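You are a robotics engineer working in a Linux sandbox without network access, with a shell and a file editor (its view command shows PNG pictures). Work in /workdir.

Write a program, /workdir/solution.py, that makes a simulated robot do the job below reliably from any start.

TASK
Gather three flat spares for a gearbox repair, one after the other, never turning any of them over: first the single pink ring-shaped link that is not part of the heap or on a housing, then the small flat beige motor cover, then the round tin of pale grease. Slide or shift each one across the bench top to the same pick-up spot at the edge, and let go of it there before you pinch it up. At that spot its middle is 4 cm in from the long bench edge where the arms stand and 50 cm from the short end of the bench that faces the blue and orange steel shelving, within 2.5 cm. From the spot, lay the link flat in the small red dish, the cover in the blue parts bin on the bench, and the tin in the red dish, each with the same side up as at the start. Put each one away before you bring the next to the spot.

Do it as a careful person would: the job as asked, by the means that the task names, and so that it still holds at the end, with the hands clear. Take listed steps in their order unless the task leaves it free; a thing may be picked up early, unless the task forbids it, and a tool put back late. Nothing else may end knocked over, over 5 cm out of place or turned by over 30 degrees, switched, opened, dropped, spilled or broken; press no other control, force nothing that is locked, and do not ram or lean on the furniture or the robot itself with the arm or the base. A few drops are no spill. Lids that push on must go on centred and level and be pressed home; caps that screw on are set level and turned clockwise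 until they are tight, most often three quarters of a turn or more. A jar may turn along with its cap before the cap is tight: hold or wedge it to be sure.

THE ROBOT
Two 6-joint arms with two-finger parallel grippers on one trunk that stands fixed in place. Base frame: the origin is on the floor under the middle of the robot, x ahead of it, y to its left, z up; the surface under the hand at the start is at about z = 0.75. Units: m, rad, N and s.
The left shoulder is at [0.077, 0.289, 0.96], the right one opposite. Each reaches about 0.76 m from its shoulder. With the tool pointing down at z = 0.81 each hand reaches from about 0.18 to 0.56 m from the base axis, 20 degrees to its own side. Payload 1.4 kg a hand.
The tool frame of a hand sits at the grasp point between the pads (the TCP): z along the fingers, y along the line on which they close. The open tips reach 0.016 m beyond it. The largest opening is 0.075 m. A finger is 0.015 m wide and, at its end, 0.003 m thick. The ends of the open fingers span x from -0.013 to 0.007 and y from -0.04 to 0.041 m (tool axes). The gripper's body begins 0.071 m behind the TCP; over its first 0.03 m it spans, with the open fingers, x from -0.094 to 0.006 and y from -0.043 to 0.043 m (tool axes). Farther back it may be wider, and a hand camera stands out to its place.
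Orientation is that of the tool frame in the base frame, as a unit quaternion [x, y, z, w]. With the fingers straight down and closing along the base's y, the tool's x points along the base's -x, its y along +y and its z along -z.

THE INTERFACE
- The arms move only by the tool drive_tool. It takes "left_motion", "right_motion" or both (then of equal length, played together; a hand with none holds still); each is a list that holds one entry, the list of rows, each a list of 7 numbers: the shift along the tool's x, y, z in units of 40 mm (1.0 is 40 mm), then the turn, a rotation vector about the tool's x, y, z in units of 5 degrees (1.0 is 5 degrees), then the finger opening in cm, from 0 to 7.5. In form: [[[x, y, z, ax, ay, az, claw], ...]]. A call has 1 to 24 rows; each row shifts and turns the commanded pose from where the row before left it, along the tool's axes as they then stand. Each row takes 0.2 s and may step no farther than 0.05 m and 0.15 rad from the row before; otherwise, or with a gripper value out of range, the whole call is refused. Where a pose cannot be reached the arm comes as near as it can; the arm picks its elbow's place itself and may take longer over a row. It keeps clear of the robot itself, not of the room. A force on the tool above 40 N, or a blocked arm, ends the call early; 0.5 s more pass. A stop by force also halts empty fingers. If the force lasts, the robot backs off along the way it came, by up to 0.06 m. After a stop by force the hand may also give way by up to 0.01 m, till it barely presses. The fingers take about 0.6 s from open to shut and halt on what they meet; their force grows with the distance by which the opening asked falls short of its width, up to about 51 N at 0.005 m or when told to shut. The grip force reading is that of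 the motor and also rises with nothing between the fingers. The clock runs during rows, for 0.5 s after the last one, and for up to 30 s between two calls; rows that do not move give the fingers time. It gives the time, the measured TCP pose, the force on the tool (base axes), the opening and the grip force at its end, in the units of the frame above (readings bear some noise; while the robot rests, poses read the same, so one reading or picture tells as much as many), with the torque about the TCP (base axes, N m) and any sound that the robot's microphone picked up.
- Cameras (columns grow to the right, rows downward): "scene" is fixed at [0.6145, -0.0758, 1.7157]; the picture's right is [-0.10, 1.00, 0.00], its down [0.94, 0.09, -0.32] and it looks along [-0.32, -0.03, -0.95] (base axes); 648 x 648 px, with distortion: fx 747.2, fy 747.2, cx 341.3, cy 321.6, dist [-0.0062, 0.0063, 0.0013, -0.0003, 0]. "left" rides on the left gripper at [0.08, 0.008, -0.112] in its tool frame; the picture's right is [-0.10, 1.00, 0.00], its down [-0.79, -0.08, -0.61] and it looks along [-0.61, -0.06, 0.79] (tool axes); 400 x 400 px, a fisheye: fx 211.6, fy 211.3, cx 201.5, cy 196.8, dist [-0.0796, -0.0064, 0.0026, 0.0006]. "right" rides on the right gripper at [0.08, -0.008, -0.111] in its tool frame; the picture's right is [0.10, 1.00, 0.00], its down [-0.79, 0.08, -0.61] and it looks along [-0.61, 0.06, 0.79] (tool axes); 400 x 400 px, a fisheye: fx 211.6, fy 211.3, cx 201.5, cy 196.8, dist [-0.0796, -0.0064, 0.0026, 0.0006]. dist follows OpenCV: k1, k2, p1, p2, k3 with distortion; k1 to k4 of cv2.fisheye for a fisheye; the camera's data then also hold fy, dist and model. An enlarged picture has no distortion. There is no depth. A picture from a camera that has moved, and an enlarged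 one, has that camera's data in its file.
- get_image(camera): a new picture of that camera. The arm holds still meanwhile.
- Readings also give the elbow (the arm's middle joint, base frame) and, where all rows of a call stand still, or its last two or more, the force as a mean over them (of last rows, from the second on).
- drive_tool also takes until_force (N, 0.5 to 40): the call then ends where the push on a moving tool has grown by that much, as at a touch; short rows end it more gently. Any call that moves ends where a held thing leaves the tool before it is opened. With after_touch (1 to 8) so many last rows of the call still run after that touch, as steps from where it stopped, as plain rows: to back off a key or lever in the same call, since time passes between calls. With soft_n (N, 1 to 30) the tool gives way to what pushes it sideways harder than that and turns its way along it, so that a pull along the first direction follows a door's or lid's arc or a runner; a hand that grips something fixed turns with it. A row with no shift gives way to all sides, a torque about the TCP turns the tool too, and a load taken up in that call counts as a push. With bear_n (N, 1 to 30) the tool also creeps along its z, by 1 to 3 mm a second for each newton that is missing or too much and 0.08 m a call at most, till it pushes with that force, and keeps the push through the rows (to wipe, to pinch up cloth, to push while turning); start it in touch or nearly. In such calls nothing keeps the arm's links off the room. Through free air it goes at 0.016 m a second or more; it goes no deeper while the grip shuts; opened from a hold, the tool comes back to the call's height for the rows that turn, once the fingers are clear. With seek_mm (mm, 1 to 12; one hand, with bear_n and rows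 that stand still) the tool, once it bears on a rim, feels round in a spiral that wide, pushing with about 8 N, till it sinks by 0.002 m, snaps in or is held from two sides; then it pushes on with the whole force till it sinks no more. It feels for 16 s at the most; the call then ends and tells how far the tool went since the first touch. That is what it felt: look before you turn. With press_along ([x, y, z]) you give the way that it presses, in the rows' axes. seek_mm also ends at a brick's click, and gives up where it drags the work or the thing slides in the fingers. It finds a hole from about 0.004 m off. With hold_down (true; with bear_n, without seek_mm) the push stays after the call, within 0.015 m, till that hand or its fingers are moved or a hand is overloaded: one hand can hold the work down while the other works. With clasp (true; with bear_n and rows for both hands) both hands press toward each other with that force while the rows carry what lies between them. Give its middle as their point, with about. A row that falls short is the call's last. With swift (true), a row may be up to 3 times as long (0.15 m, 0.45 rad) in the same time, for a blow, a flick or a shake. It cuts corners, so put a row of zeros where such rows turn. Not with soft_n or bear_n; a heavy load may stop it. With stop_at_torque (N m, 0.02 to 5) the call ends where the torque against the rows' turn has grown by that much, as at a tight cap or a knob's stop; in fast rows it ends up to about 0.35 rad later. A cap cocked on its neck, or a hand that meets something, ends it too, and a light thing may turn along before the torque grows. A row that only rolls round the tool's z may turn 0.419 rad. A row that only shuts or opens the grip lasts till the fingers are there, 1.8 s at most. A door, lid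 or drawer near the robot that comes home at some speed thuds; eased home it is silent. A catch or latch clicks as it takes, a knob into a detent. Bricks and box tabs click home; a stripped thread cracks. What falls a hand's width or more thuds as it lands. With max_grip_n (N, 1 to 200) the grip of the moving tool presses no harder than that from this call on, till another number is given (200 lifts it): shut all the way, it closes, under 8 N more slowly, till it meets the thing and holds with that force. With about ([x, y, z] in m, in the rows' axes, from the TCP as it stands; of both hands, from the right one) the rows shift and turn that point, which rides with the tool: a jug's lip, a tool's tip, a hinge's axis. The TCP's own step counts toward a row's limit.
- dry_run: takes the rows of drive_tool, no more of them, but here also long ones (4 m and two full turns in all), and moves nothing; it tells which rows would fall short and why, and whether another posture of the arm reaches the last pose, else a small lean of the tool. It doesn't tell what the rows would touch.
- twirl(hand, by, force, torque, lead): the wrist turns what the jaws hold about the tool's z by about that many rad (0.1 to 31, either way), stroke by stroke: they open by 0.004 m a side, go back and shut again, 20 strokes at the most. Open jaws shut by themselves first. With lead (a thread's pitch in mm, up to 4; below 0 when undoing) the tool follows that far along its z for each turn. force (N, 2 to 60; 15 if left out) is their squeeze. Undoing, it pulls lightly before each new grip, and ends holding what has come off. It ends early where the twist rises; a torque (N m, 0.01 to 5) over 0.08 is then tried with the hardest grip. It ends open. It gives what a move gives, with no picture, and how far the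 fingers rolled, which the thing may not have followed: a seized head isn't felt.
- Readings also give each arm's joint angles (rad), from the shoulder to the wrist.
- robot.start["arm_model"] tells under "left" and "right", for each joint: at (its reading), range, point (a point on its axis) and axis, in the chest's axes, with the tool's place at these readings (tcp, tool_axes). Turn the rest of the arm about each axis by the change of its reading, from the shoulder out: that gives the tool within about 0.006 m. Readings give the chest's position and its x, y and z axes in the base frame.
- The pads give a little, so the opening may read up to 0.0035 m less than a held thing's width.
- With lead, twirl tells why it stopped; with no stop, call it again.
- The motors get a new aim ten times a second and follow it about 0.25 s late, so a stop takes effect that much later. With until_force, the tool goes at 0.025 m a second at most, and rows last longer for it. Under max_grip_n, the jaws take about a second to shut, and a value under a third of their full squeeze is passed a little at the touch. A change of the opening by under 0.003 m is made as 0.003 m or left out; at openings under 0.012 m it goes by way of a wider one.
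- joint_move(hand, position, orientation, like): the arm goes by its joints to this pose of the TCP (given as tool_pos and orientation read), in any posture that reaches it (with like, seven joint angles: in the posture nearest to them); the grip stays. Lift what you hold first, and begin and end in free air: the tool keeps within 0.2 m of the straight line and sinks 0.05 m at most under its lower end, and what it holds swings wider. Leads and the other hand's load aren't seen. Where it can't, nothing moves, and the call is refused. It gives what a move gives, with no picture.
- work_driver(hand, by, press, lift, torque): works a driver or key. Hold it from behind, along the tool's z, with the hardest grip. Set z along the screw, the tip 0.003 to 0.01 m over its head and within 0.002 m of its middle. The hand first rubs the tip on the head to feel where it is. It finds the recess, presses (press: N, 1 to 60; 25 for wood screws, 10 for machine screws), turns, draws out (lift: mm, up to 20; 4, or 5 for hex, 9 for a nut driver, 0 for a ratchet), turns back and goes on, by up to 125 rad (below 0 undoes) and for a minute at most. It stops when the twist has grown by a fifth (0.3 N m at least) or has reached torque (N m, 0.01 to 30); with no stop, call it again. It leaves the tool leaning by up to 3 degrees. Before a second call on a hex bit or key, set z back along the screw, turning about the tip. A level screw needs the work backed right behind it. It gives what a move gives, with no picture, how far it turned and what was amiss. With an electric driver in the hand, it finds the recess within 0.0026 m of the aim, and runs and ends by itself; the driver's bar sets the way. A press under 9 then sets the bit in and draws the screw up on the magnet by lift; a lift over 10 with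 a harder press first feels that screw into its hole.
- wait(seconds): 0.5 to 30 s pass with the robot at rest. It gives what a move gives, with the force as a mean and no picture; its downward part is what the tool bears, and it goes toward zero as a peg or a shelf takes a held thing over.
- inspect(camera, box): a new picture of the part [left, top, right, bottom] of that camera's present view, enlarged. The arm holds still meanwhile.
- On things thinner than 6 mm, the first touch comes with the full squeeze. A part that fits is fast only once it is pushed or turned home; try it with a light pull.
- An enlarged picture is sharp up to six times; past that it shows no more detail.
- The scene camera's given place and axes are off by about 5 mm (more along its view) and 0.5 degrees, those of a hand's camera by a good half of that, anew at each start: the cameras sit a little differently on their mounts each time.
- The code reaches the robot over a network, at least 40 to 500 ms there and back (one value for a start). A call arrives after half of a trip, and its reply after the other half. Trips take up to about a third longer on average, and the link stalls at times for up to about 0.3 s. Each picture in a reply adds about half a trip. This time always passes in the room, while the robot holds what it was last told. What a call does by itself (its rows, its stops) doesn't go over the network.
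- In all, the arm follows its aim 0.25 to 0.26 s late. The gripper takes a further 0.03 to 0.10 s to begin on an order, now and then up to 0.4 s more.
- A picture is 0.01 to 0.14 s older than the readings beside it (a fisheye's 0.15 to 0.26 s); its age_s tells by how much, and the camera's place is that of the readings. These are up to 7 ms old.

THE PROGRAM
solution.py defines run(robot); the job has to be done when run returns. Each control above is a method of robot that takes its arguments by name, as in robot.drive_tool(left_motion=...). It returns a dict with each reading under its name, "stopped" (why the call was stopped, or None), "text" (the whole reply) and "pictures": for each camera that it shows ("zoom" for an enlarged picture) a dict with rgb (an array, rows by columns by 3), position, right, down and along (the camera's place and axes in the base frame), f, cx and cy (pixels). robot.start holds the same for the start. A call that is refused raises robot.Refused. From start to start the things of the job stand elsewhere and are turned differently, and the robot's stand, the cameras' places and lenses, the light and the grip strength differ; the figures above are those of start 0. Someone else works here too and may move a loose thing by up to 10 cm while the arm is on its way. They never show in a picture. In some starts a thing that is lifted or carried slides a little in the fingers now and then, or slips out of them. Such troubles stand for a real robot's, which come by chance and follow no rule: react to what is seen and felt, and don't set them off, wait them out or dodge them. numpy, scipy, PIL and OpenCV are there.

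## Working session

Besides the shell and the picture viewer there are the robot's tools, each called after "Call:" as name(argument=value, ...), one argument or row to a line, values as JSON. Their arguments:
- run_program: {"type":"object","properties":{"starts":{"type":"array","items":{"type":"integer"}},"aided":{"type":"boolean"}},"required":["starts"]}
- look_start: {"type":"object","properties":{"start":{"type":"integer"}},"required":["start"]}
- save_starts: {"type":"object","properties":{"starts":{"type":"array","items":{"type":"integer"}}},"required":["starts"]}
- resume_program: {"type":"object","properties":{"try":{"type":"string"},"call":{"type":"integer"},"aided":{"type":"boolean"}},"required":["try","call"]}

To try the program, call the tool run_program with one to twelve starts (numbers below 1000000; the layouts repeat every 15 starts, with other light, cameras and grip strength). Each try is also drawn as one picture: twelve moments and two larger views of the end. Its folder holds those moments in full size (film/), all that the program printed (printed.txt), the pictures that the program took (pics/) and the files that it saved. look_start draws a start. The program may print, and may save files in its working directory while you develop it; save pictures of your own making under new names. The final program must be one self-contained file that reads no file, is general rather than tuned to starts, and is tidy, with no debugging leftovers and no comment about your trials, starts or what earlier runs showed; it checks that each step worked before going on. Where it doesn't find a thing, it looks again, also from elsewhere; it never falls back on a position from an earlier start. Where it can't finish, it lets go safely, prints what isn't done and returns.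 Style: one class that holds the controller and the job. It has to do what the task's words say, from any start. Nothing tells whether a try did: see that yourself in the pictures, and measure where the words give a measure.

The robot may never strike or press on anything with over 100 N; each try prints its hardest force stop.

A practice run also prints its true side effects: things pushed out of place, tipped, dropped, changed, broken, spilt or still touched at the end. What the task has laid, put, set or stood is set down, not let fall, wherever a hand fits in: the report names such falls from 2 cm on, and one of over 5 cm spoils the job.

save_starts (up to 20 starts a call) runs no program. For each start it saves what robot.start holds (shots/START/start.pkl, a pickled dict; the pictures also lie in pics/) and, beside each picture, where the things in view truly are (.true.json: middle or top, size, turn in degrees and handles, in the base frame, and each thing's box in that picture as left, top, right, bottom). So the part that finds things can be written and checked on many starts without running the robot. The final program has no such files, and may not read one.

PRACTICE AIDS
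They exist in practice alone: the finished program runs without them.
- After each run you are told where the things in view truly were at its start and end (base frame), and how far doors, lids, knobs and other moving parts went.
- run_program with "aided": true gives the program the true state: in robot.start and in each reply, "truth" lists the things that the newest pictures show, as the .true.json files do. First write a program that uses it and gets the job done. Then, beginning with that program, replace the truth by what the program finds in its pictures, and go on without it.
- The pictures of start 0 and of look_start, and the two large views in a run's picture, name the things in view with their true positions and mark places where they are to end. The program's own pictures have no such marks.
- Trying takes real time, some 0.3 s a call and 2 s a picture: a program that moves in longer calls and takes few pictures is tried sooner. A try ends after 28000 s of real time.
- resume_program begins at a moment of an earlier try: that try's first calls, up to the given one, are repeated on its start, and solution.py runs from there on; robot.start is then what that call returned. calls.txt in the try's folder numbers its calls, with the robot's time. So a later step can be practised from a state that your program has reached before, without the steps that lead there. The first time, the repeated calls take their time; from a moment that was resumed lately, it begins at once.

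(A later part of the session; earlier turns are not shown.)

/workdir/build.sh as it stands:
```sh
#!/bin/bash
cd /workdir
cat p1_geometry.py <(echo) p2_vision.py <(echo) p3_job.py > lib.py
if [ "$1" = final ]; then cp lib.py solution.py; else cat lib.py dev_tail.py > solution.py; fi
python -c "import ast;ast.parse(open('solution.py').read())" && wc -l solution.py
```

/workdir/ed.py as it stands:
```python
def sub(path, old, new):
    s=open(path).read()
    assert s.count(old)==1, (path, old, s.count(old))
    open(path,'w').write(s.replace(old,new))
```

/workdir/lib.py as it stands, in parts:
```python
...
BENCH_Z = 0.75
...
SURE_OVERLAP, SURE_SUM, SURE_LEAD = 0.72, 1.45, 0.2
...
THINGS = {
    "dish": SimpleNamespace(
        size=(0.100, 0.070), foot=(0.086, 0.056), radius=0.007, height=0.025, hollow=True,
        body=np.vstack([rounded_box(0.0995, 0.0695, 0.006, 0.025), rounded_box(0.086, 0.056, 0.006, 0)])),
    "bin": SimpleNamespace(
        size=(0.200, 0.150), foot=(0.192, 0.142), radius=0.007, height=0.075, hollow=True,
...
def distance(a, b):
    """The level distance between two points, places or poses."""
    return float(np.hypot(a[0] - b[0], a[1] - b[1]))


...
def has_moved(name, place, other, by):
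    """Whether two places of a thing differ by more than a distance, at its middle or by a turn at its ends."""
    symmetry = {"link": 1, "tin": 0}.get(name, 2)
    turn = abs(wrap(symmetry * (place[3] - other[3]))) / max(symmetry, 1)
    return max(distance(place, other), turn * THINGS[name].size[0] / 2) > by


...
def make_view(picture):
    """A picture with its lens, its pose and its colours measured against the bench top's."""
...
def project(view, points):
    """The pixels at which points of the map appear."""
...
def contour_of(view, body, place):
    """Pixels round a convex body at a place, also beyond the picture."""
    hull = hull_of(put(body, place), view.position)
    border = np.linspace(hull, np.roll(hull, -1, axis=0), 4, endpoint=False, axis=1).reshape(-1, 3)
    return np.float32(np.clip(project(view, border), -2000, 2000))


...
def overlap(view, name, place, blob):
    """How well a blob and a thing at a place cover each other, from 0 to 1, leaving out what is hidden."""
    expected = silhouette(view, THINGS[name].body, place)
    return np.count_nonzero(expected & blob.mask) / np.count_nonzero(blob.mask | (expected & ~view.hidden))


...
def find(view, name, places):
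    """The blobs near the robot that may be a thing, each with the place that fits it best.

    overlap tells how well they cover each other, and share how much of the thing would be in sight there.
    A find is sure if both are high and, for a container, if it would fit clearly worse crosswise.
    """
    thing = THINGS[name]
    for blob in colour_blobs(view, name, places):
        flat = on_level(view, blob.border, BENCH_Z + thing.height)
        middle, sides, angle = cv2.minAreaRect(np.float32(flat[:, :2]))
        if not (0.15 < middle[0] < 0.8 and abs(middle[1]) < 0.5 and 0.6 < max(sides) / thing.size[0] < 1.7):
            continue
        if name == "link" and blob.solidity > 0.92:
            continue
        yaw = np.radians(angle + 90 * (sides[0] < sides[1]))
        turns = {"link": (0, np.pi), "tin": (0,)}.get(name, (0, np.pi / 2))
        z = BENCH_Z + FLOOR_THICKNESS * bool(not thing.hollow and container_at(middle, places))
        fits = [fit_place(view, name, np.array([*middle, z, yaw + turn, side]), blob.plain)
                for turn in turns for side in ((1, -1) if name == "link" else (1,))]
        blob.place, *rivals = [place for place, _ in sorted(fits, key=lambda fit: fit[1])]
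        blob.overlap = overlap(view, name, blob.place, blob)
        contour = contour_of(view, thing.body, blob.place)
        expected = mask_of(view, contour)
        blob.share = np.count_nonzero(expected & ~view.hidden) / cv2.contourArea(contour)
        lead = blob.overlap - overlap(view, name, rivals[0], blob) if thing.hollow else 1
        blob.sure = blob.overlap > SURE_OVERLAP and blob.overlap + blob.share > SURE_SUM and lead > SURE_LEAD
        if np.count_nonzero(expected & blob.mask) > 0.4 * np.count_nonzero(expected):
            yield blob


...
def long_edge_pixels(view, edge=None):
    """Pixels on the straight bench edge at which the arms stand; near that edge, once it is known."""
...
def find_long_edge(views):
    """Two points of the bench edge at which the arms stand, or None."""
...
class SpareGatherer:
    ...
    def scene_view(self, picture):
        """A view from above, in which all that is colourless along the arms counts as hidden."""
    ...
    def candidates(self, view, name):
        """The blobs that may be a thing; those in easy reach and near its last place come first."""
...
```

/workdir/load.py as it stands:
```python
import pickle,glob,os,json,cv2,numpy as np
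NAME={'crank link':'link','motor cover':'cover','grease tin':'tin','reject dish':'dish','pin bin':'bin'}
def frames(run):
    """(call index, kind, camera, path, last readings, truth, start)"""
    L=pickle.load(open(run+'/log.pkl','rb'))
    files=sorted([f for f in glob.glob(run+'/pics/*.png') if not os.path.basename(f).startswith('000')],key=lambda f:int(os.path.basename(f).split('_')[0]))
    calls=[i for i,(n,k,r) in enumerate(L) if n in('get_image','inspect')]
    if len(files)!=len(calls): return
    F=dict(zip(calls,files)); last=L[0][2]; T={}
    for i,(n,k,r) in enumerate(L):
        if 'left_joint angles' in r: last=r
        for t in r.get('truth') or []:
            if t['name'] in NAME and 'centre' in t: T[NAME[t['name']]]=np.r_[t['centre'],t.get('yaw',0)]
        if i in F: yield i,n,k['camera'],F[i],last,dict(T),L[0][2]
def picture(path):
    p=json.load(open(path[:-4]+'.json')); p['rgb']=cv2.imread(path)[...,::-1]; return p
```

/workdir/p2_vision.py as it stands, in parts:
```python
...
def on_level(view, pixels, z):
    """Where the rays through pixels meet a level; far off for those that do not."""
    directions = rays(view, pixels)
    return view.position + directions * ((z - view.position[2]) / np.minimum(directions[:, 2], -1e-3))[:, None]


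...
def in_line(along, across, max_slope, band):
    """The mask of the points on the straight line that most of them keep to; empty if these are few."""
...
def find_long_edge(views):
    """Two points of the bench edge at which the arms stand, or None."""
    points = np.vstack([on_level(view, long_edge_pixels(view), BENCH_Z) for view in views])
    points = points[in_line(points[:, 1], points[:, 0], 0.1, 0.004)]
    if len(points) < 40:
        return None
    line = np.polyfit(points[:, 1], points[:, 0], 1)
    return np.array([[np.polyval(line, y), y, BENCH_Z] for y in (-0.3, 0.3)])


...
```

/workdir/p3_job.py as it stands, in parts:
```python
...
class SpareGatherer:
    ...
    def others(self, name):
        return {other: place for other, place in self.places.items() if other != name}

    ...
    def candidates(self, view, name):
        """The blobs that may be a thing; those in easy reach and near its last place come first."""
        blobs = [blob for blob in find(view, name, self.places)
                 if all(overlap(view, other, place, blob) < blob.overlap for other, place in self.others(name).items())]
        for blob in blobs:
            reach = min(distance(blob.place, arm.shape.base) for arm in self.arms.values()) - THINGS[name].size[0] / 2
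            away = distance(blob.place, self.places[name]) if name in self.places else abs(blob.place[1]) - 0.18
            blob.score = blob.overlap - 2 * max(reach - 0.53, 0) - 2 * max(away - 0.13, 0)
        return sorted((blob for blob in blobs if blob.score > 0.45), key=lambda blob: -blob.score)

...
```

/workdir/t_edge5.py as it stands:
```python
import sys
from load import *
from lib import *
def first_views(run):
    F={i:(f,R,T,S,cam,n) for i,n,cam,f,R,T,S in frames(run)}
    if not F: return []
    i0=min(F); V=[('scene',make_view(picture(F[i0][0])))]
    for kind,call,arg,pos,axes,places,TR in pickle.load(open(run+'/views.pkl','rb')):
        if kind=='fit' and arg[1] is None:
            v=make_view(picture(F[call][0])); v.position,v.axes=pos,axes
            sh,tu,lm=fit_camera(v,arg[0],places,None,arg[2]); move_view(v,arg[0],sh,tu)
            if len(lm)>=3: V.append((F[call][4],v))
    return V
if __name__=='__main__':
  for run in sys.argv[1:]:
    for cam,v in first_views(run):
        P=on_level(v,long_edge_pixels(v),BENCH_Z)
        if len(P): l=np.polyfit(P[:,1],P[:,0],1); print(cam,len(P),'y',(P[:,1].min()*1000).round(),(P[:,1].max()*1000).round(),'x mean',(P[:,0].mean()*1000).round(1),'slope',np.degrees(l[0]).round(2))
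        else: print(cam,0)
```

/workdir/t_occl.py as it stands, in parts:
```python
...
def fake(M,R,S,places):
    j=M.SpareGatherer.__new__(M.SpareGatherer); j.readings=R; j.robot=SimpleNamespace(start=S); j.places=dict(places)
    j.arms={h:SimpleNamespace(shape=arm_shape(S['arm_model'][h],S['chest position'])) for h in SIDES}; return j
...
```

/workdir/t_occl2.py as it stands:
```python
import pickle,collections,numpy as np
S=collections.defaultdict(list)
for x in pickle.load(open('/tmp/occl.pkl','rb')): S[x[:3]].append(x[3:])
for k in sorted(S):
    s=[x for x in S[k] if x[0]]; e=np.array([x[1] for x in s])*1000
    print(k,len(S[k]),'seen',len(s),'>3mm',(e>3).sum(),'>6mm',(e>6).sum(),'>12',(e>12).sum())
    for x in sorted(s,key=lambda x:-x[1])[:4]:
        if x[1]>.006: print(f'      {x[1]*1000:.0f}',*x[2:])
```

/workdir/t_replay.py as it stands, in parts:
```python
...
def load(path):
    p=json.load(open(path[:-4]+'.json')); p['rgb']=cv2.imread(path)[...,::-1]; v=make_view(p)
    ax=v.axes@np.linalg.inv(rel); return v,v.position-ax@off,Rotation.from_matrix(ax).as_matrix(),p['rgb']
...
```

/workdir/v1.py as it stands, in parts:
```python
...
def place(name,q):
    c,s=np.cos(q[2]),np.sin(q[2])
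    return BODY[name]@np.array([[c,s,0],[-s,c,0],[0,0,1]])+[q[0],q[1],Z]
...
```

```bash
cd /workdir && python - <<'EOF'
from ed import sub
sub('p2_vision.py',"""        lead = blob.overlap - overlap(view, name, rivals[0], blob) if thing.hollow else 1
        blob.sure = blob.overlap > SURE_OVERLAP and blob.overlap + blob.share > SURE_SUM and lead > SURE_LEAD
""","""        rivals = [place for place in rivals if thing.hollow and has_moved(name, blob.place, place, 0.01)]
        lead = blob.overlap - max((overlap(view, name, place, blob) for place in rivals), default=0)
        blob.sure = blob.overlap > SURE_OVERLAP and blob.overlap + blob.share > SURE_SUM and lead > SURE_LEAD
""")
EOF
./build.sh dev; cat > t_lead2.py <<'EOF'
from load import *
from lib import *
for f in ('runs/040_start246/pics/005_zoom.png','runs/040_start246/pics/031_zoom.png','runs/037_start1034/pics/190_zoom.png'):
    for n in('dish','bin'):
        for b in find(make_view(picture(f)),n,{}): print(f,n,b.sure,round(b.overlap,2),round(b.share,2))
EOF
python t_lead2.py; time (python t_occl.py; python t_occl2.py)
```

```text
1450 solution.py
runs/040_start246/pics/005_zoom.png dish True 0.98 1.01
runs/040_start246/pics/031_zoom.png dish True 0.98 1.01
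runs/037_start1034/pics/190_zoom.png bin False 0.76 0.86
('bin', 0, 'new') 820 seen 806 >3mm 0 >6mm 0 >12 0
('bin', 0, 'old') 820 seen 802 >3mm 0 >6mm 0 >12 0
('bin', 1, 'new') 820 seen 759 >3mm 1 >6mm 0 >12 0
('bin', 1, 'old') 820 seen 769 >3mm 4 >6mm 3 >12 3
      156 036_start209 209_scene.png [np.float64(0.78), np.float64(0.82), 0]
      21 023_start61 213_scene.png [np.float64(0.71), np.float64(0.77), 0]
      20 019_start40 041_scene.png [np.float64(0.64), np.float64(0.94), 0]
('cover', 0, 'new') 475 seen 277 >3mm 1 >6mm 1 >12 0
      6 019_start38 160_scene.png [np.float64(0.94), np.float64(1.07), 1]
('cover', 0, 'old') 475 seen 285 >3mm 6 >6mm 4 >12 3
      13 036_start207 077_scene.png [np.float64(0.75), np.float64(0.79), 0]
      13 036_start207 083_scene.png [np.float64(0.76), np.float64(0.81), 0]
      13 036_start207 078_zoom.png [np.float64(0.78), np.float64(0.7), 0]
      6 019_start38 160_scene.png [np.float64(0.94), np.float64(1.07), 0]
('cover', 1, 'new') 475 seen 255 >3mm 10 >6mm 9 >12 8
      44 033_start196 158_scene.png [np.float64(0.95), np.float64(0.6), 1]
      44 022_start95 125_scene.png [np.float64(0.96), np.float64(0.62), 1]
      43 036_start208 153_scene.png [np.float64(0.9), np.float64(0.72), 1]
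      43 022_start90 134_scene.png [np.float64(0.93), np.float64(0.65), 1]
('cover', 1, 'old') 475 seen 262 >3mm 9 >6mm 6 >12 5
      44 022_start95 125_scene.png [np.float64(0.94), np.float64(0.66), 0]
      43 033_start201 163_scene.png [np.float64(0.82), np.float64(0.75), 0]
      13 036_start207 077_scene.png [np.float64(0.75), np.float64(0.79), 0]
      13 036_start207 083_scene.png [np.float64(0.76), np.float64(0.81), 0]
('dish', 0, 'new') 836 seen 708 >3mm 0 >6mm 0 >12 0
('dish', 0, 'old') 836 seen 704 >3mm 0 >6mm 0 >12 0
('dish', 1, 'new') 836 seen 632 >3mm 1 >6mm 1 >12 1
      78 022_start93 143_scene.png [np.float64(0.98), np.float64(0.55), np.float64(0.17)]
('dish', 1, 'old') 836 seen 668 >3mm 0 >6mm 0 >12 0
('tin', 0, 'new') 722 seen 507 >3mm 5 >6mm 3 >12 3
      309 020_start69 259_scene.png [np.float64(0.82), np.float64(1.07), 1]
      266 022_start93 276_scene.png [np.float64(0.82), np.float64(1.03), 1]
      237 022_start98 291_scene.png [np.float64(0.77), np.float64(1.06), 1]
('tin', 0, 'old') 722 seen 506 >3mm 5 >6mm 3 >12 3
      309 020_start69 259_scene.png [np.float64(0.82), np.float64(1.07), 0]
      266 022_start93 276_scene.png [np.float64(0.82), np.float64(1.03), 0]
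      237 022_start98 291_scene.png [np.float64(0.77), np.float64(1.06), 0]
('tin', 1, 'new') 722 seen 469 >3mm 7 >6mm 3 >12 2
      309 020_start69 259_scene.png [np.float64(0.82), np.float64(1.07), 1]
      266 022_start93 276_scene.png [np.float64(0.82), np.float64(1.03), 1]
      8 020_start73 258_scene.png [np.float64(0.74), np.float64(0.86), 1]
('tin', 1, 'old') 722 seen 490 >3mm 7 >6mm 3 >12 2
      309 020_start69 259_scene.png [np.float64(0.82), np.float64(1.07), 0]
      266 022_start93 276_scene.png [np.float64(0.82), np.float64(1.03), 0]
      8 020_start73 258_scene.png [np.float64(0.74), np.float64(0.86), 0]multiprocessing.pool.RemoteTraceback: 
"""
Traceback (most recent call last):
  File "/workdir/t_occl.py", line 34, in one
    ok=j.note(v,name,0.002); q=j.places[name]
  File "/workdir/lib.py", line 1114, in note
    self.update(name, blob.place)
    ~~~~~~~~~~~^^^^^^^^^^^^^^^^^^
  File "/workdir/lib.py", line 1126, in update
    self.first_sides.setdefault(name, place[4])
    ^^^^^^^^^^^^^^^^
AttributeError: 'SpareGatherer' object has no attribute 'first_sides'
"""

The above exception was the direct cause of the following exception:

Traceback (most recent call last):
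  File "/workdir/t_occl.py", line 42, in <module>
    with Pool(2) as P: res=sum(P.map(one,runs,1),[])
                               ~~~~~^^^^^^^^^^^^
AttributeError: 'SpareGatherer' object has no attribute 'first_sides'

real	0m35.373s
user	1m6.846s
sys	0m0.906s
```

```bash
cd /workdir && sed -i 's/j.places=dict(places)$/j.places=dict(places); j.first_sides={}/' t_occl.py && rm -f /tmp/occl.pkl && time (python t_occl.py && python t_occl2.py)
```

```text
94 11412
('bin', 0, 'new') 820 seen 806 >3mm 0 >6mm 0 >12 0
('bin', 0, 'old') 820 seen 802 >3mm 0 >6mm 0 >12 0
('bin', 1, 'new') 820 seen 739 >3mm 0 >6mm 0 >12 0
('bin', 1, 'old') 820 seen 769 >3mm 4 >6mm 3 >12 3
      156 036_start209 209_scene.png [np.float64(0.78), np.float64(0.82), 0]
      21 023_start61 213_scene.png [np.float64(0.71), np.float64(0.77), 0]
      20 019_start40 041_scene.png [np.float64(0.64), np.float64(0.94), 0]
('cover', 0, 'new') 475 seen 277 >3mm 1 >6mm 1 >12 0
      6 019_start38 160_scene.png [np.float64(0.94), np.float64(1.07), 0]
('cover', 0, 'old') 475 seen 285 >3mm 6 >6mm 4 >12 3
      13 036_start207 077_scene.png [np.float64(0.75), np.float64(0.79), 0]
      13 036_start207 083_scene.png [np.float64(0.76), np.float64(0.81), 0]
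      13 036_start207 078_zoom.png [np.float64(0.78), np.float64(0.7), 0]
      6 019_start38 160_scene.png [np.float64(0.94), np.float64(1.07), 0]
('cover', 1, 'new') 475 seen 255 >3mm 10 >6mm 9 >12 8
      44 033_start196 158_scene.png [np.float64(0.95), np.float64(0.6), 0]
      44 022_start95 125_scene.png [np.float64(0.96), np.float64(0.62), 0]
      43 036_start208 153_scene.png [np.float64(0.9), np.float64(0.72), 0]
      43 022_start90 134_scene.png [np.float64(0.93), np.float64(0.65), 0]
('cover', 1, 'old') 475 seen 262 >3mm 9 >6mm 6 >12 5
      44 022_start95 125_scene.png [np.float64(0.94), np.float64(0.66), 0]
      43 033_start201 163_scene.png [np.float64(0.82), np.float64(0.75), 0]
      13 036_start207 077_scene.png [np.float64(0.75), np.float64(0.79), 0]
      13 036_start207 083_scene.png [np.float64(0.76), np.float64(0.81), 0]
('dish', 0, 'new') 836 seen 708 >3mm 0 >6mm 0 >12 0
('dish', 0, 'old') 836 seen 704 >3mm 0 >6mm 0 >12 0
('dish', 1, 'new') 836 seen 647 >3mm 0 >6mm 0 >12 0
('dish', 1, 'old') 836 seen 668 >3mm 0 >6mm 0 >12 0
('tin', 0, 'new') 722 seen 507 >3mm 5 >6mm 3 >12 3
      309 020_start69 259_scene.png [np.float64(0.82), np.float64(1.07), 0]
      266 022_start93 276_scene.png [np.float64(0.82), np.float64(1.03), 0]
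      237 022_start98 291_scene.png [np.float64(0.77), np.float64(1.06), 0]
('tin', 0, 'old') 722 seen 506 >3mm 5 >6mm 3 >12 3
      309 020_start69 259_scene.png [np.float64(0.82), np.float64(1.07), 0]
      266 022_start93 276_scene.png [np.float64(0.82), np.float64(1.03), 0]
      237 022_start98 291_scene.png [np.float64(0.77), np.float64(1.06), 0]
('tin', 1, 'new') 722 seen 469 >3mm 7 >6mm 3 >12 2
      309 020_start69 259_scene.png [np.float64(0.82), np.float64(1.07), 0]
      266 022_start93 276_scene.png [np.float64(0.82), np.float64(1.03), 0]
      8 020_start73 258_scene.png [np.float64(0.74), np.float64(0.86), 0]
('tin', 1, 'old') 722 seen 490 >3mm 7 >6mm 3 >12 2
      309 020_start69 259_scene.png [np.float64(0.82), np.float64(1.07), 0]
      266 022_start93 276_scene.png [np.float64(0.82), np.float64(1.03), 0]
      8 020_start73 258_scene.png [np.float64(0.74), np.float64(0.86), 0]
real	3m18.694s
user	6m23.878s
sys	0m1.633s
```

```bash
cd /workdir && cat tile.py; python - <<'EOF'
from load import *
from lib import *
import cv2
ims=[]
for run,fn,name in (('020_start69','259_scene.png','tin'),('022_start93','276_scene.png','tin'),('022_start98','291_scene.png','tin'),('033_start196','158_scene.png','cover'),('022_start95','125_scene.png','cover'),('036_start208','153_scene.png','cover')):
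    for i,n,cam,f,R,T,S in frames('runs/'+run):
        if f.endswith(fn):
            v=make_view(picture(f)); im=cv2.imread(f).copy()
            P={k:np.r_[T[k][:2],.75,np.radians(T[k][3]),1] for k in('dish','bin')}
            t=project(v,T[name][:3])[0]; cv2.circle(im,tuple(np.int32(t)),4,(0,255,0),1)
            for b in find(v,name,P): 
                c=contour_of(v,THINGS[name].body,b.place); cv2.polylines(im,[np.int32(c)],True,(255,0,255),1); print(run,name,np.round(T[name],3),np.round(b.place,3),round(b.overlap,2),b.sure)
            ims.append(im[100:520,100:560])
cv2.imwrite('/tmp/v.png',np.vstack([np.hstack(ims[:3]),np.hstack(ims[3:])]))
EOF
```

```text
import sys,cv2,numpy as np
run=sys.argv[1]; T=[]
for n in sys.argv[2:]:
    im=cv2.imread(f'{run}/pics/{n}.png')
    if 'zoom' not in n and 'scene' not in n: im=im[90:330,80:320]
    im=cv2.resize(im,(320,320),interpolation=cv2.INTER_CUBIC); cv2.putText(im,n,(3,14),0,.5,(0,255,255),1); T.append(im)
while len(T)%4: T.append(T[0]*0)
cv2.imwrite('/tmp/v.png',np.vstack([np.hstack(T[i:i+4]) for i in range(0,len(T),4)]))
020_start69 tin [ 2.97e-01 -1.00e-03  7.60e-01  7.70e+01] [ 0.576 -0.118  0.754  1.738  1.   ] 0.82 True
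022_start93 tin [  0.25  -0.1    0.76 -31.  ] [ 0.442 -0.298  0.754  0.276  1.   ] 0.82 True
022_start93 tin [  0.25  -0.1    0.76 -31.  ] [ 0.203 -0.445  0.75   2.782  1.   ] 0.43 False
022_start98 tin [ 2.48e-01 -5.30e-02  7.60e-01  1.62e+02] [ 0.183 -0.301  0.75   1.636  1.   ] 0.48 False
022_start98 tin [ 2.48e-01 -5.30e-02  7.60e-01  1.62e+02] [ 0.47  -0.141  0.754  0.081  1.   ] 0.77 True
033_start196 cover [  0.39   -0.049   0.756 -35.   ] [ 0.71  -0.327  0.75   3.142  1.   ] 0.73 True
033_start196 cover [  0.39   -0.049   0.756 -35.   ] [ 0.394 -0.05   0.75   2.549  1.   ] 0.88 True
022_start95 cover [  0.232   0.078   0.756 -60.   ] [0.217 0.072 0.75  0.556 1.   ] 0.94 True
022_start95 cover [  0.232   0.078   0.756 -60.   ] [ 0.652 -0.279  0.75   0.015  1.   ] 0.79 True
022_start95 cover [  0.232   0.078   0.756 -60.   ] [ 0.73  -0.038  0.75   4.71   1.   ] 0.65 False
036_start208 cover [  0.344   0.058   0.756 -20.   ] [ 0.702 -0.312  0.75   3.026  1.   ] 0.71 False
036_start208 cover [  0.344   0.058   0.756 -20.   ] [ 0.795 -0.071  0.75   3.247  1.   ] 0.5 False
036_start208 cover [  0.344   0.058   0.756 -20.   ] [0.342 0.073 0.75  2.772 1.   ] 0.92 True
```

View /tmp/v.png

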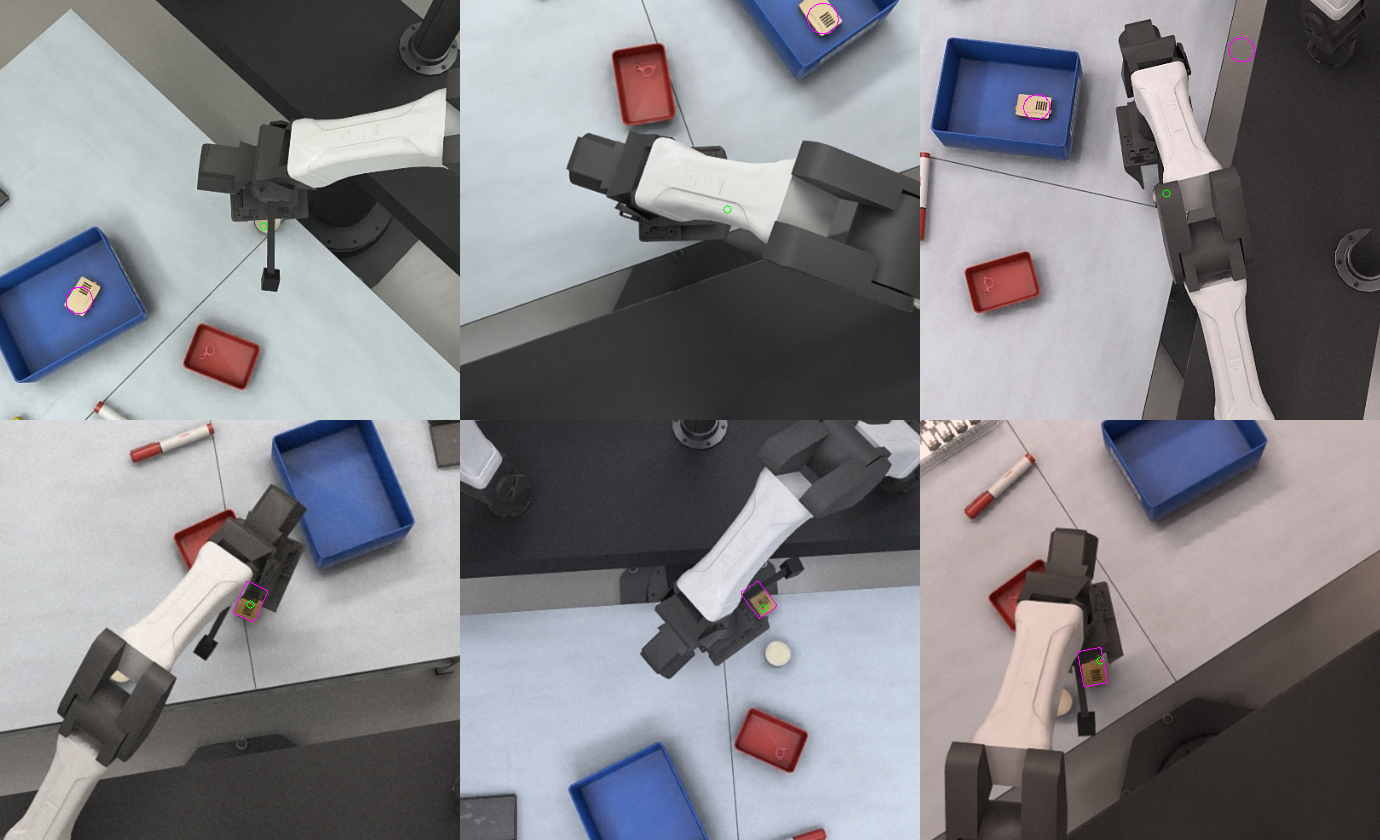

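```bash
cd /workdir && python - <<'EOF'
from load import *
from lib import *
from t_occl import fake
import lib
for run,fn,name in (('020_start69','259_scene.png','tin'),('022_start93','276_scene.png','tin'),('022_start98','291_scene.png','tin')):
    V=pickle.load(open(f'runs/{run}/views.pkl','rb'))
    for i,n,cam,f,R,T,S in frames('runs/'+run):
        if f.endswith(fn):
            P=[x[5] for x in V if x[1]<=i][-1]
            j=fake(lib,R,S,P); v=j.scene_view(picture(f))
            print(run,{k:np.round(p,3).tolist() for k,p in P.items() if k in('cover','tin')})
            for b in find(v,'tin',P): print('   tin blob',np.round(b.place,3),round(b.overlap,2),'as cover',round(overlap(v,'cover',P['cover'],b),2))
            print('   cands',[(np.round(b.place,3),round(b.score,2)) for b in j.candidates(v,'tin')])
EOF
```

```text
020_start69 {'cover': [0.569, -0.122, 0.754, 0.257, 1.0], 'tin': [0.29, -0.002, 0.75, 2.133, 1.0]}
   tin blob [ 0.576 -0.118  0.754  1.738  1.   ] 0.82 as cover 0.61
   cands [(array([ 0.576, -0.118,  0.754,  1.738,  1.   ]), np.float64(0.46))]
022_start93 {}Traceback (most recent call last):
  File "<stdin>", line 12, in <module>
KeyError: 'cover'
```

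```bash
cd /workdir && python - <<'EOF'
import glob,re,collections
n=0;bad=[]
for f in sorted(glob.glob('runs/0[234]*/dev.txt')):
    for i,l in enumerate(open(f)):
        m=re.match(r'\s+note (\w+) \(.*?\) True \[.*?\] d\[(\S+) (\S+)\]',l)
        if m:
            n+=1
            if abs(float(m[2]))+abs(float(m[3]))>45: bad.append((f[5:-8],i,l.strip()[:150]))
print(n,len(bad))
for b in bad[:40]: print(*b)
EOF
```

```text
4323 2
023_start61 407 note link () True [669.3 81.9 750.0 128 1] d[180.3 109.9] cands 0.86/0.81/0.66 (0.1s)
024_start170 462 note link (0.004,) True [609.7 132.7 750.0 15 1] d[142.7 40.7] cands 0.89/0.67/0.84 0.79/1.09/0.74 (0.2s)
```

```bash
cd /workdir && python - <<'EOF'
import pickle,numpy as np
E=pickle.load(open('/tmp/edge.pkl','rb'))
print(type(E),len(E)); print(E[0] if isinstance(E,list) else list(E.items())[0])
EOF
cat t_edge6.py
```

```text
<class 'list'> 94
('runs/022_start100', array([ 0.2452, -0.088 ]), [('scene', array([[ 0.20531854, -0.46      ,  0.75      ],
       [ 0.20563225, -0.448     ,  0.75      ],
       [ 0.20594832, -0.436     ,  0.75      ],
       [ 0.2054944 , -0.424     ,  0.75      ],
       [ 0.20553032, -0.412     ,  0.75      ],
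       [ 0.20543123, -0.4       ,  0.75      ],
       [ 0.20558042, -0.388     ,  0.75      ],
       [ 0.20515589, -0.376     ,  0.75      ],
       [ 0.20545885, -0.364     ,  0.75      ],
       [ 0.20570983, -0.352     ,  0.75      ],
       [ 0.20551589, -0.34      ,  0.75      ],
       [ 0.20597052, -0.328     ,  0.75      ],
       [ 0.20577448, -0.316     ,  0.75      ],
       [ 0.2058166 , -0.304     ,  0.75      ],
       [ 0.20539653, -0.292     ,  0.75      ],
       [ 0.20559765, -0.28      ,  0.75      ],
       [ 0.20530344, -0.268     ,  0.75      ],
       [ 0.20540534, -0.256     ,  0.75      ],
       [ 0.20559433, -0.244     ,  0.75      ],
       [ 0.20533736, -0.232     ,  0.75      ],
       [ 0.20571414, -0.22      ,  0.75      ],
       [ 0.2056998 , -0.208     ,  0.75      ],
       [ 0.20554707, -0.196     ,  0.75      ],
       [ 0.20565195, -0.184     ,  0.75      ],
       [ 0.20553319, -0.172     ,  0.75      ],
       [ 0.20513474, -0.16      ,  0.75      ],
       [ 0.20529065, -0.148     ,  0.75      ],
       [ 0.20539089, -0.136     ,  0.75      ],
       [ 0.20491765, -0.124     ,  0.75      ],
       [ 0.20548234, -0.112     ,  0.75      ],
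       [ 0.20546172, -0.1       ,  0.75      ],
       [ 0.20526234, -0.088     ,  0.75      ],
       [ 0.20559696, -0.076     ,  0.75      ],
       [ 0.20529104, -0.064     ,  0.75      ],
       [ 0.20518046, -0.052     ,  0.75      ],
       [ 0.20516359, -0.04      ,  0.75      ],
       [ 0.20524902, -0.028     ,  0.75      ],
       [ 0.20480344, -0.016     ,  0.75      ],
       [ 0.20513339, -0.004     ,  0.75      ],
       [ 0.20539559,  0.008     ,  0.75      ],
       [ 0.2050697 ,  0.02      ,  0.75      ],
       [ 0.20544287,  0.032     ,  0.75      ],
       [ 0.20529117,  0.044     ,  0.75      ],
       [ 0.20524481,  0.056     ,  0.75      ],
       [ 0.20521637,  0.068     ,  0.75      ],
       [ 0.20523409,  0.08      ,  0.75      ],
       [ 0.20541584,  0.092     ,  0.75      ],
       [ 0.20475935,  0.104     ,  0.75      ],
       [ 0.2053078 ,  0.116     ,  0.75      ],
       [ 0.20593592,  0.128     ,  0.75      ],
       [ 0.20523347,  0.14      ,  0.75      ],
       [ 0.2055957 ,  0.152     ,  0.75      ],
       [ 0.20567987,  0.164     ,  0.75      ],
       [ 0.20532533,  0.176     ,  0.75      ],
       [ 0.20535988,  0.188     ,  0.75      ],
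       [ 0.20538135,  0.2       ,  0.75      ],
       [ 0.20546365,  0.212     ,  0.75      ],
       [ 0.20520632,  0.224     ,  0.75      ],
       [ 0.2054496 ,  0.236     ,  0.75      ],
       [ 0.20570992,  0.248     ,  0.75      ],
       [ 0.20534756,  0.26      ,  0.75      ],
       [ 0.20576097,  0.272     ,  0.75      ],
       [ 0.20581508,  0.284     ,  0.75      ],
       [ 0.20530772,  0.296     ,  0.75      ],
       [ 0.20541551,  0.308     ,  0.75      ],
       [ 0.20543504,  0.32      ,  0.75      ],
       [ 0.20526527,  0.332     ,  0.75      ]])), ('left', array([[ 0.20360359, -0.17199929,  0.75      ],
       [ 0.20348834, -0.13599938,  0.75      ],
       [ 0.20413671, -0.12399972,  0.75      ],
       [ 0.20476435, -0.11199987,  0.75      ],
       [ 0.20416796, -0.09999948,  0.75      ],
       [ 0.20422614, -0.08799965,  0.75      ],
       [ 0.2042167 , -0.06399965,  0.75      ],
       [ 0.20469957, -0.05199947,  0.75      ],
       [ 0.20366289, -0.03999966,  0.75      ],
       [ 0.20495542, -0.02799951,  0.75      ],
       [ 0.20408421, -0.01599984,  0.75      ],
       [ 0.20527452, -0.00399965,  0.75      ],
       [ 0.2046729 ,  0.00800016,  0.75      ],
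       [ 0.20416574,  0.02000036,  0.75      ],
       [ 0.20418113,  0.03200032,  0.75      ],
       [ 0.20510422,  0.04400034,  0.75      ],
       [ 0.20459469,  0.0560002 ,  0.75      ],
       [ 0.20432624,  0.10400017,  0.75      ],
       [ 0.20486912,  0.11600018,  0.75      ],
       [ 0.20434823,  0.12800015,  0.75      ],
       [ 0.20467359,  0.14000007,  0.75      ],
       [ 0.20447516,  0.15200005,  0.75      ],
       [ 0.20440998,  0.16400004,  0.75      ],
       [ 0.20421947,  0.17600005,  0.75      ],
       [ 0.20495983,  0.18800003,  0.75      ],
       [ 0.20439297,  0.2000001 ,  0.75      ],
       [ 0.20469219,  0.21200011,  0.75      ],
       [ 0.20437878,  0.22400007,  0.75      ],
       [ 0.20424869,  0.23600009,  0.75      ],
       [ 0.20432215,  0.24800007,  0.75      ],
       [ 0.20466082,  0.26000006,  0.75      ],
       [ 0.20423513,  0.27200006,  0.75      ],
       [ 0.20451231,  0.28400004,  0.75      ],
       [ 0.20511392,  0.29600004,  0.75      ],
       [ 0.20457413,  0.30800001,  0.75      ],
       [ 0.20557505,  0.32000001,  0.75      ],
       [ 0.20540811,  0.33200001,  0.75      ],
       [ 0.20505747,  0.344     ,  0.75      ],
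       [ 0.20500757,  0.35599999,  0.75      ],
       [ 0.20571778,  0.36799998,  0.75      ],
       [ 0.20524414,  0.37999999,  0.75      ],
       [ 0.20581305,  0.39199996,  0.75      ],
       [ 0.20593034,  0.40399996,  0.75      ],
       [ 0.20540111,  0.41599996,  0.75      ],
       [ 0.20601202,  0.42799995,  0.75      ],
       [ 0.20634875,  0.43999993,  0.75      ],
       [ 0.2060705 ,  0.45199996,  0.75      ],
       [ 0.20662515,  0.4639999 ,  0.75      ],
       [ 0.20602322,  0.47599997,  0.75      ],
       [ 0.20614069,  0.48799987,  0.75      ]])), ('left', array([[ 0.20564496, -0.31599937,  0.75      ],
       [ 0.20559515, -0.3039997 ,  0.75      ],
       [ 0.20524149, -0.2919995 ,  0.75      ],
       [ 0.20517104, -0.24399953,  0.75      ],
       [ 0.20511664, -0.23199968,  0.75      ],
       [ 0.2059214 , -0.21999951,  0.75      ],
       [ 0.20540203, -0.20799963,  0.75      ],
       [ 0.20550268, -0.19599961,  0.75      ],
       [ 0.20507928, -0.1839998 ,  0.75      ],
       [ 0.20561176, -0.17199976,  0.75      ],
       [ 0.20577264, -0.1599999 ,  0.75      ],
       [ 0.20544478, -0.14799964,  0.75      ],
       [ 0.20581111, -0.13599966,  0.75      ],
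       [ 0.20573603, -0.12399982,  0.75      ],
       [ 0.2052988 , -0.11199991,  0.75      ],
       [ 0.20532932, -0.09999972,  0.75      ],
       [ 0.20542057, -0.08799986,  0.75      ],
       [ 0.20581617, -0.07599975,  0.75      ],
       [ 0.20550502, -0.06399979,  0.75      ],
       [ 0.20517245, -0.0519998 ,  0.75      ],
       [ 0.20515379, -0.03999983,  0.75      ],
       [ 0.20521741, -0.02799985,  0.75      ],
       [ 0.20498929, -0.01599984,  0.75      ],
       [ 0.20527433, -0.00399995,  0.75      ],
       [ 0.20505873,  0.00800001,  0.75      ],
       [ 0.20501787,  0.02000007,  0.75      ],
       [ 0.20493467,  0.03200008,  0.75      ],
       [ 0.20481591,  0.04400009,  0.75      ],
       [ 0.20472676,  0.10400001,  0.75      ],
       [ 0.20448241,  0.116     ,  0.75      ],
       [ 0.20462296,  0.128     ,  0.75      ],
       [ 0.20437954,  0.14      ,  0.75      ],
       [ 0.20445043,  0.15199999,  0.75      ],
       [ 0.20449091,  0.16399997,  0.75      ],
       [ 0.20442676,  0.17599997,  0.75      ],
       [ 0.2046132 ,  0.18799995,  0.75      ],
       [ 0.20450159,  0.19999993,  0.75      ],
       [ 0.20451415,  0.21199993,  0.75      ],
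       [ 0.2052924 ,  0.22399991,  0.75      ],
       [ 0.20497892,  0.2359999 ,  0.75      ],
       [ 0.20517858,  0.24799989,  0.75      ],
       [ 0.20510863,  0.25999987,  0.75      ],
       [ 0.20530044,  0.27199993,  0.75      ],
       [ 0.20550098,  0.28399991,  0.75      ],
       [ 0.20474452,  0.2959999 ,  0.75      ],
       [ 0.20507987,  0.30799996,  0.75      ],
       [ 0.20523201,  0.31999982,  0.75      ],
       [ 0.20490341,  0.33199989,  0.75      ],
       [ 0.2050144 ,  0.34399982,  0.75      ],
       [ 0.20510984,  0.35599976,  0.75      ],
       [ 0.20564736,  0.36799975,  0.75      ],
       [ 0.20556046,  0.37999976,  0.75      ],
       [ 0.2055915 ,  0.39199972,  0.75      ],
       [ 0.20582817,  0.40399982,  0.75      ],
       [ 0.20534264,  0.41599977,  0.75      ],
       [ 0.20483062,  0.42799964,  0.75      ],
       [ 0.20445955,  0.43999963,  0.75      ]])), ('right', array([[ 0.20553879, -0.45999987,  0.75      ],
       [ 0.20609227, -0.44799986,  0.75      ],
       [ 0.20568397, -0.43599998,  0.75      ],
       [ 0.20619638, -0.4239999 ,  0.75      ],
       [ 0.20518789, -0.41199991,  0.75      ],
       [ 0.20609526, -0.39999994,  0.75      ],
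       [ 0.20534207, -0.38799996,  0.75      ],
       [ 0.20569933, -0.37599994,  0.75      ],
       [ 0.20514679, -0.36399995,  0.75      ],
       [ 0.2055527 , -0.35199995,  0.75      ],
       [ 0.2058369 , -0.33999997,  0.75      ],
       [ 0.20573504, -0.32799997,  0.75      ],
       [ 0.20540412, -0.31599999,  0.75      ],
       [ 0.20514118, -0.30399999,  0.75      ],
       [ 0.20553741, -0.292     ,  0.75      ],
       [ 0.20596125, -0.28000001,  0.75      ],
       [ 0.20512112, -0.26800002,  0.75      ],
       [ 0.20536329, -0.25600001,  0.75      ],
       [ 0.20529222, -0.24400004,  0.75      ],
       [ 0.20522105, -0.23200006,  0.75      ],
       [ 0.20520029, -0.22000007,  0.75      ],
       [ 0.20501087, -0.20800008,  0.75      ],
       [ 0.20525564, -0.19600006,  0.75      ],
       [ 0.20609054, -0.1840001 ,  0.75      ],
       [ 0.20568961, -0.17200006,  0.75      ],
       [ 0.20529751, -0.1600001 ,  0.75      ],
       [ 0.20554843, -0.14800012,  0.75      ],
       [ 0.20611339, -0.13600005,  0.75      ],
       [ 0.20532117, -0.12400009,  0.75      ],
       [ 0.20585224, -0.11200013,  0.75      ],
       [ 0.20557482, -0.1000002 ,  0.75      ],
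       [ 0.20593065, -0.08800006,  0.75      ],
       [ 0.20537978, -0.07600023,  0.75      ],
       [ 0.20582205, -0.06400014,  0.75      ],
       [ 0.20575933, -0.05200021,  0.75      ],
       [ 0.20539719, -0.04000007,  0.75      ],
       [ 0.20597367, -0.02800031,  0.75      ],
       [ 0.20604079, -0.01600029,  0.75      ],
       [ 0.20575858, -0.00400036,  0.75      ],
       [ 0.2055551 ,  0.00799968,  0.75      ],
       [ 0.2055077 ,  0.01999972,  0.75      ],
       [ 0.20565176,  0.03199971,  0.75      ],
       [ 0.20558095,  0.04399996,  0.75      ],
       [ 0.20513576,  0.10399997,  0.75      ],
       [ 0.2059962 ,  0.11599967,  0.75      ],
       [ 0.2059872 ,  0.1279994 ,  0.75      ],
       [ 0.20522396,  0.13999937,  0.75      ]])), ('right', array([[ 0.2108004 , -0.41199971,  0.75      ],
       [ 0.20576037, -0.3999999 ,  0.75      ],
       [ 0.20605719, -0.38799969,  0.75      ],
       [ 0.20622342, -0.3759999 ,  0.75      ],
       [ 0.20606529, -0.36399975,  0.75      ],
       [ 0.20618757, -0.35199993,  0.75      ],
       [ 0.20659952, -0.33999978,  0.75      ],
       [ 0.20607446, -0.32799979,  0.75      ],
       [ 0.20588378, -0.3159998 ,  0.75      ],
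       [ 0.2058324 , -0.30399994,  0.75      ],
       [ 0.2060134 , -0.29199996,  0.75      ],
       [ 0.20594277, -0.27999993,  0.75      ],
       [ 0.20611423, -0.26799985,  0.75      ],
       [ 0.2060895 , -0.25599988,  0.75      ],
       [ 0.20560547, -0.24399991,  0.75      ],
       [ 0.20600403, -0.23199995,  0.75      ],
       [ 0.20579761, -0.2199999 ,  0.75      ],
       [ 0.20537592, -0.20799994,  0.75      ],
       [ 0.20548897, -0.19599996,  0.75      ],
       [ 0.20534165, -0.18399998,  0.75      ],
       [ 0.20516681, -0.17199996,  0.75      ],
       [ 0.20533171, -0.15999997,  0.75      ],
       [ 0.20535596, -0.14799997,  0.75      ],
       [ 0.20507265, -0.13599999,  0.75      ],
       [ 0.2051579 , -0.124     ,  0.75      ],
       [ 0.20539754, -0.11200001,  0.75      ],
       [ 0.20521002, -0.10000002,  0.75      ],
       [ 0.20549776, -0.08800003,  0.75      ],
       [ 0.20561134, -0.07600003,  0.75      ],
       [ 0.20552519, -0.06400003,  0.75      ],
       [ 0.20541316, -0.04000009,  0.75      ],
       [ 0.20544155, -0.0280001 ,  0.75      ],
       [ 0.20587421, -0.01600007,  0.75      ],
       [ 0.20559349, -0.00400001,  0.75      ],
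       [ 0.2053163 ,  0.00799991,  0.75      ],
       [ 0.20516441,  0.01999988,  0.75      ],
       [ 0.20535151,  0.03199992,  0.75      ],
       [ 0.20504895,  0.04399991,  0.75      ],
       [ 0.2048656 ,  0.09199972,  0.75      ],
       [ 0.20496596,  0.10399973,  0.75      ],
       [ 0.20478236,  0.1279997 ,  0.75      ],
       [ 0.20483712,  0.13999975,  0.75      ],
       [ 0.20491745,  0.15199975,  0.75      ],
       [ 0.20496765,  0.16399971,  0.75      ],
       [ 0.20538824,  0.1759998 ,  0.75      ],
       [ 0.20480962,  0.18799958,  0.75      ],
       [ 0.20477827,  0.19999967,  0.75      ],
       [ 0.20470387,  0.21199965,  0.75      ],
       [ 0.20509242,  0.22399984,  0.75      ],
       [ 0.20454655,  0.23599947,  0.75      ],
       [ 0.20500145,  0.24799951,  0.75      ],
       [ 0.20463368,  0.25999956,  0.75      ],
       [ 0.20467165,  0.27199974,  0.75      ],
       [ 0.20529484,  0.2839998 ,  0.75      ],
       [ 0.2049722 ,  0.2959995 ,  0.75      ],
       [ 0.20479686,  0.30799926,  0.75      ],
       [ 0.20444076,  0.31999939,  0.75      ],
       [ 0.20443933,  0.33199969,  0.75      ],
       [ 0.2041716 ,  0.34399945,  0.75      ],
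       [ 0.20461635,  0.35599925,  0.75      ],
       [ 0.20415553,  0.36799907,  0.75      ],
       [ 0.20436636,  0.37999927,  0.75      ]]))])
from t_edge5 import *
from multiprocessing import Pool
import re
def one(run):
    cv2.setNumThreads(0)
    t=open(run+'/dev.txt').read(); sp=re.search(r'\|spot \[(.*?)\]',t); m=re.search(r'prepare spot \[(.*?)\] edge.*spot err \[(.*?)\]',t)
    if not m: return
    true=(np.array(m[1].split(),float)[:2]-np.array(m[2].split(),float))/1000
    V=first_views(run)
    if not V: return
    return run,true,[(cam,on_level(v,long_edge_pixels(v),BENCH_Z)) for cam,v in V]
if __name__=='__main__':
    runs=[r for r in sorted(glob.glob('runs/0*')) if os.path.exists(r+'/views.pkl') and r[5:8] in('022','023','024','033','036','038','039','040')]
    with Pool(2) as P: pickle.dump([x for x in P.map(one,runs,1) if x],open('/tmp/edge.pkl','wb'))
```

```bash
cd /workdir && cat > t_edge7.py <<'EOF'
from load import *
from lib import *
from multiprocessing import Pool
def one(run):
    cv2.setNumThreads(0)
    s=int(run.split('start')[-1]); t=json.load(open(f'shots/{s%15}/pics/000_scene.true.json')); t=t if isinstance(t,list) else t['things']
    T={NAME[x['name']]:np.array((x.get('centre') or x['top'])[:2]) for x in t if x['name'] in NAME}
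    strip=[x['top'] for x in t if 'strip' in x['name']][0]; spot=np.array([strip[0]-.095,strip[1]-.35])
    files=sorted(glob.glob(run+'/pics/*_scene.png'),key=lambda f:int(os.path.basename(f).split('_')[0]))
    if len(files)<2: return
    v=make_view(picture(files[1])); offs=[]
    for n in('cover','tin','dish'):
        b=[b for b in find(v,n,{}) if n in T and distance(b.place,T[n])<0.04 and b.sure]
        if b: offs.append(b[0].place[:2]-T[n])
    if not offs: return
    off=np.median(offs,axis=0); e=find_long_edge([v]); n=len(long_edge_pixels(v))
    if e is None: return run,s,n,None,None
    y=spot[1]+off[1]; x=np.interp(y,e[:,1],e[:,0])
    return run,s,n,(x-off[0]-spot[0]+.04)*1000,np.degrees((e[1,0]-e[0,0])/.6)
if __name__=='__main__':
    runs={}
    for r in sorted(glob.glob('runs/0*_start*')):
        if r[5:8]>='015' and r.split('start')[-1].isdigit(): runs[r.split('start')[-1]]=r
    with Pool(2) as P: R=[x for x in P.map(one,list(runs.values()),1) if x]
    print(len(R),'none:',[(r[0],r[2]) for r in R if r[3] is None])
    G=[r for r in R if r[3] is not None]
    print('n min',sorted(r[2] for r in G)[:8]); print('x err',np.percentile([r[3] for r in G],[0,5,50,95,100]).round(1),'slope',np.percentile([r[4] for r in G],[0,5,50,95,100]).round(2))
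EOF
time python t_edge7.py
```

```text
178 none: [('runs/015_start13', 23), ('runs/016_start14', 0), ('runs/019_start27', 0), ('runs/034_start1024', 32)]
n min [44, 54, 56, 57, 57, 59, 59, 59]
x err [-2.6 -1.2  0.3  2.   3.9] slope [-0.79 -0.46  0.01  0.53  0.87]
real	0m26.768s
user	0m50.923s
sys	0m0.916s
```

```bash
cd /workdir && python - <<'EOF'
from ed import sub
sub('p2_vision.py','''    """Two points of the bench edge at which the arms stand, or None."""
    points = np.vstack([on_level(view, long_edge_pixels(view), BENCH_Z) for view in views])
    points = points[in_line(points[:, 1], points[:, 0], 0.1, 0.004)]
    if len(points) < 40:
        return None
    line = np.polyfit(points[:, 1], points[:, 0], 1)
    return np.array([[np.polyval(line, y), y, BENCH_Z] for y in (-0.3, 0.3)])
''','''    """Two points of the bench edge at which the arms stand, from the first view or else from all, or None."""
    for chosen in (views[:1], views):
        points = np.vstack([on_level(view, long_edge_pixels(view), BENCH_Z) for view in chosen])
        points = points[in_line(points[:, 1], points[:, 0], 0.1, 0.004)]
        if len(points) >= 40:
            line = np.polyfit(points[:, 1], points[:, 0], 1)
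            return np.array([[np.polyval(line, y), y, BENCH_Z] for y in (-0.3, 0.3)])
    return None
''')
sub('p3_job.py','''        """The blobs that may be a thing; those in easy reach and near its last place come first."""
        blobs = [blob for blob in find(view, name, self.places)
                 if all(overlap(view, other, place, blob) < blob.overlap for other, place in self.others(name).items())]
''','''        """The blobs that may be a thing; those in easy reach and near its last place come first.

        A blob belongs to the thing that covers it best, and a spare that was set down has a head start.
        """
        blobs = [blob for blob in find(view, name, self.places)
                 if all(overlap(view, other, place, blob) + 0.3 * (other in self.set_down) < blob.overlap
                        for other, place in self.others(name).items())]
''')
EOF
./build.sh dev
```

```text
1455 solution.py
```

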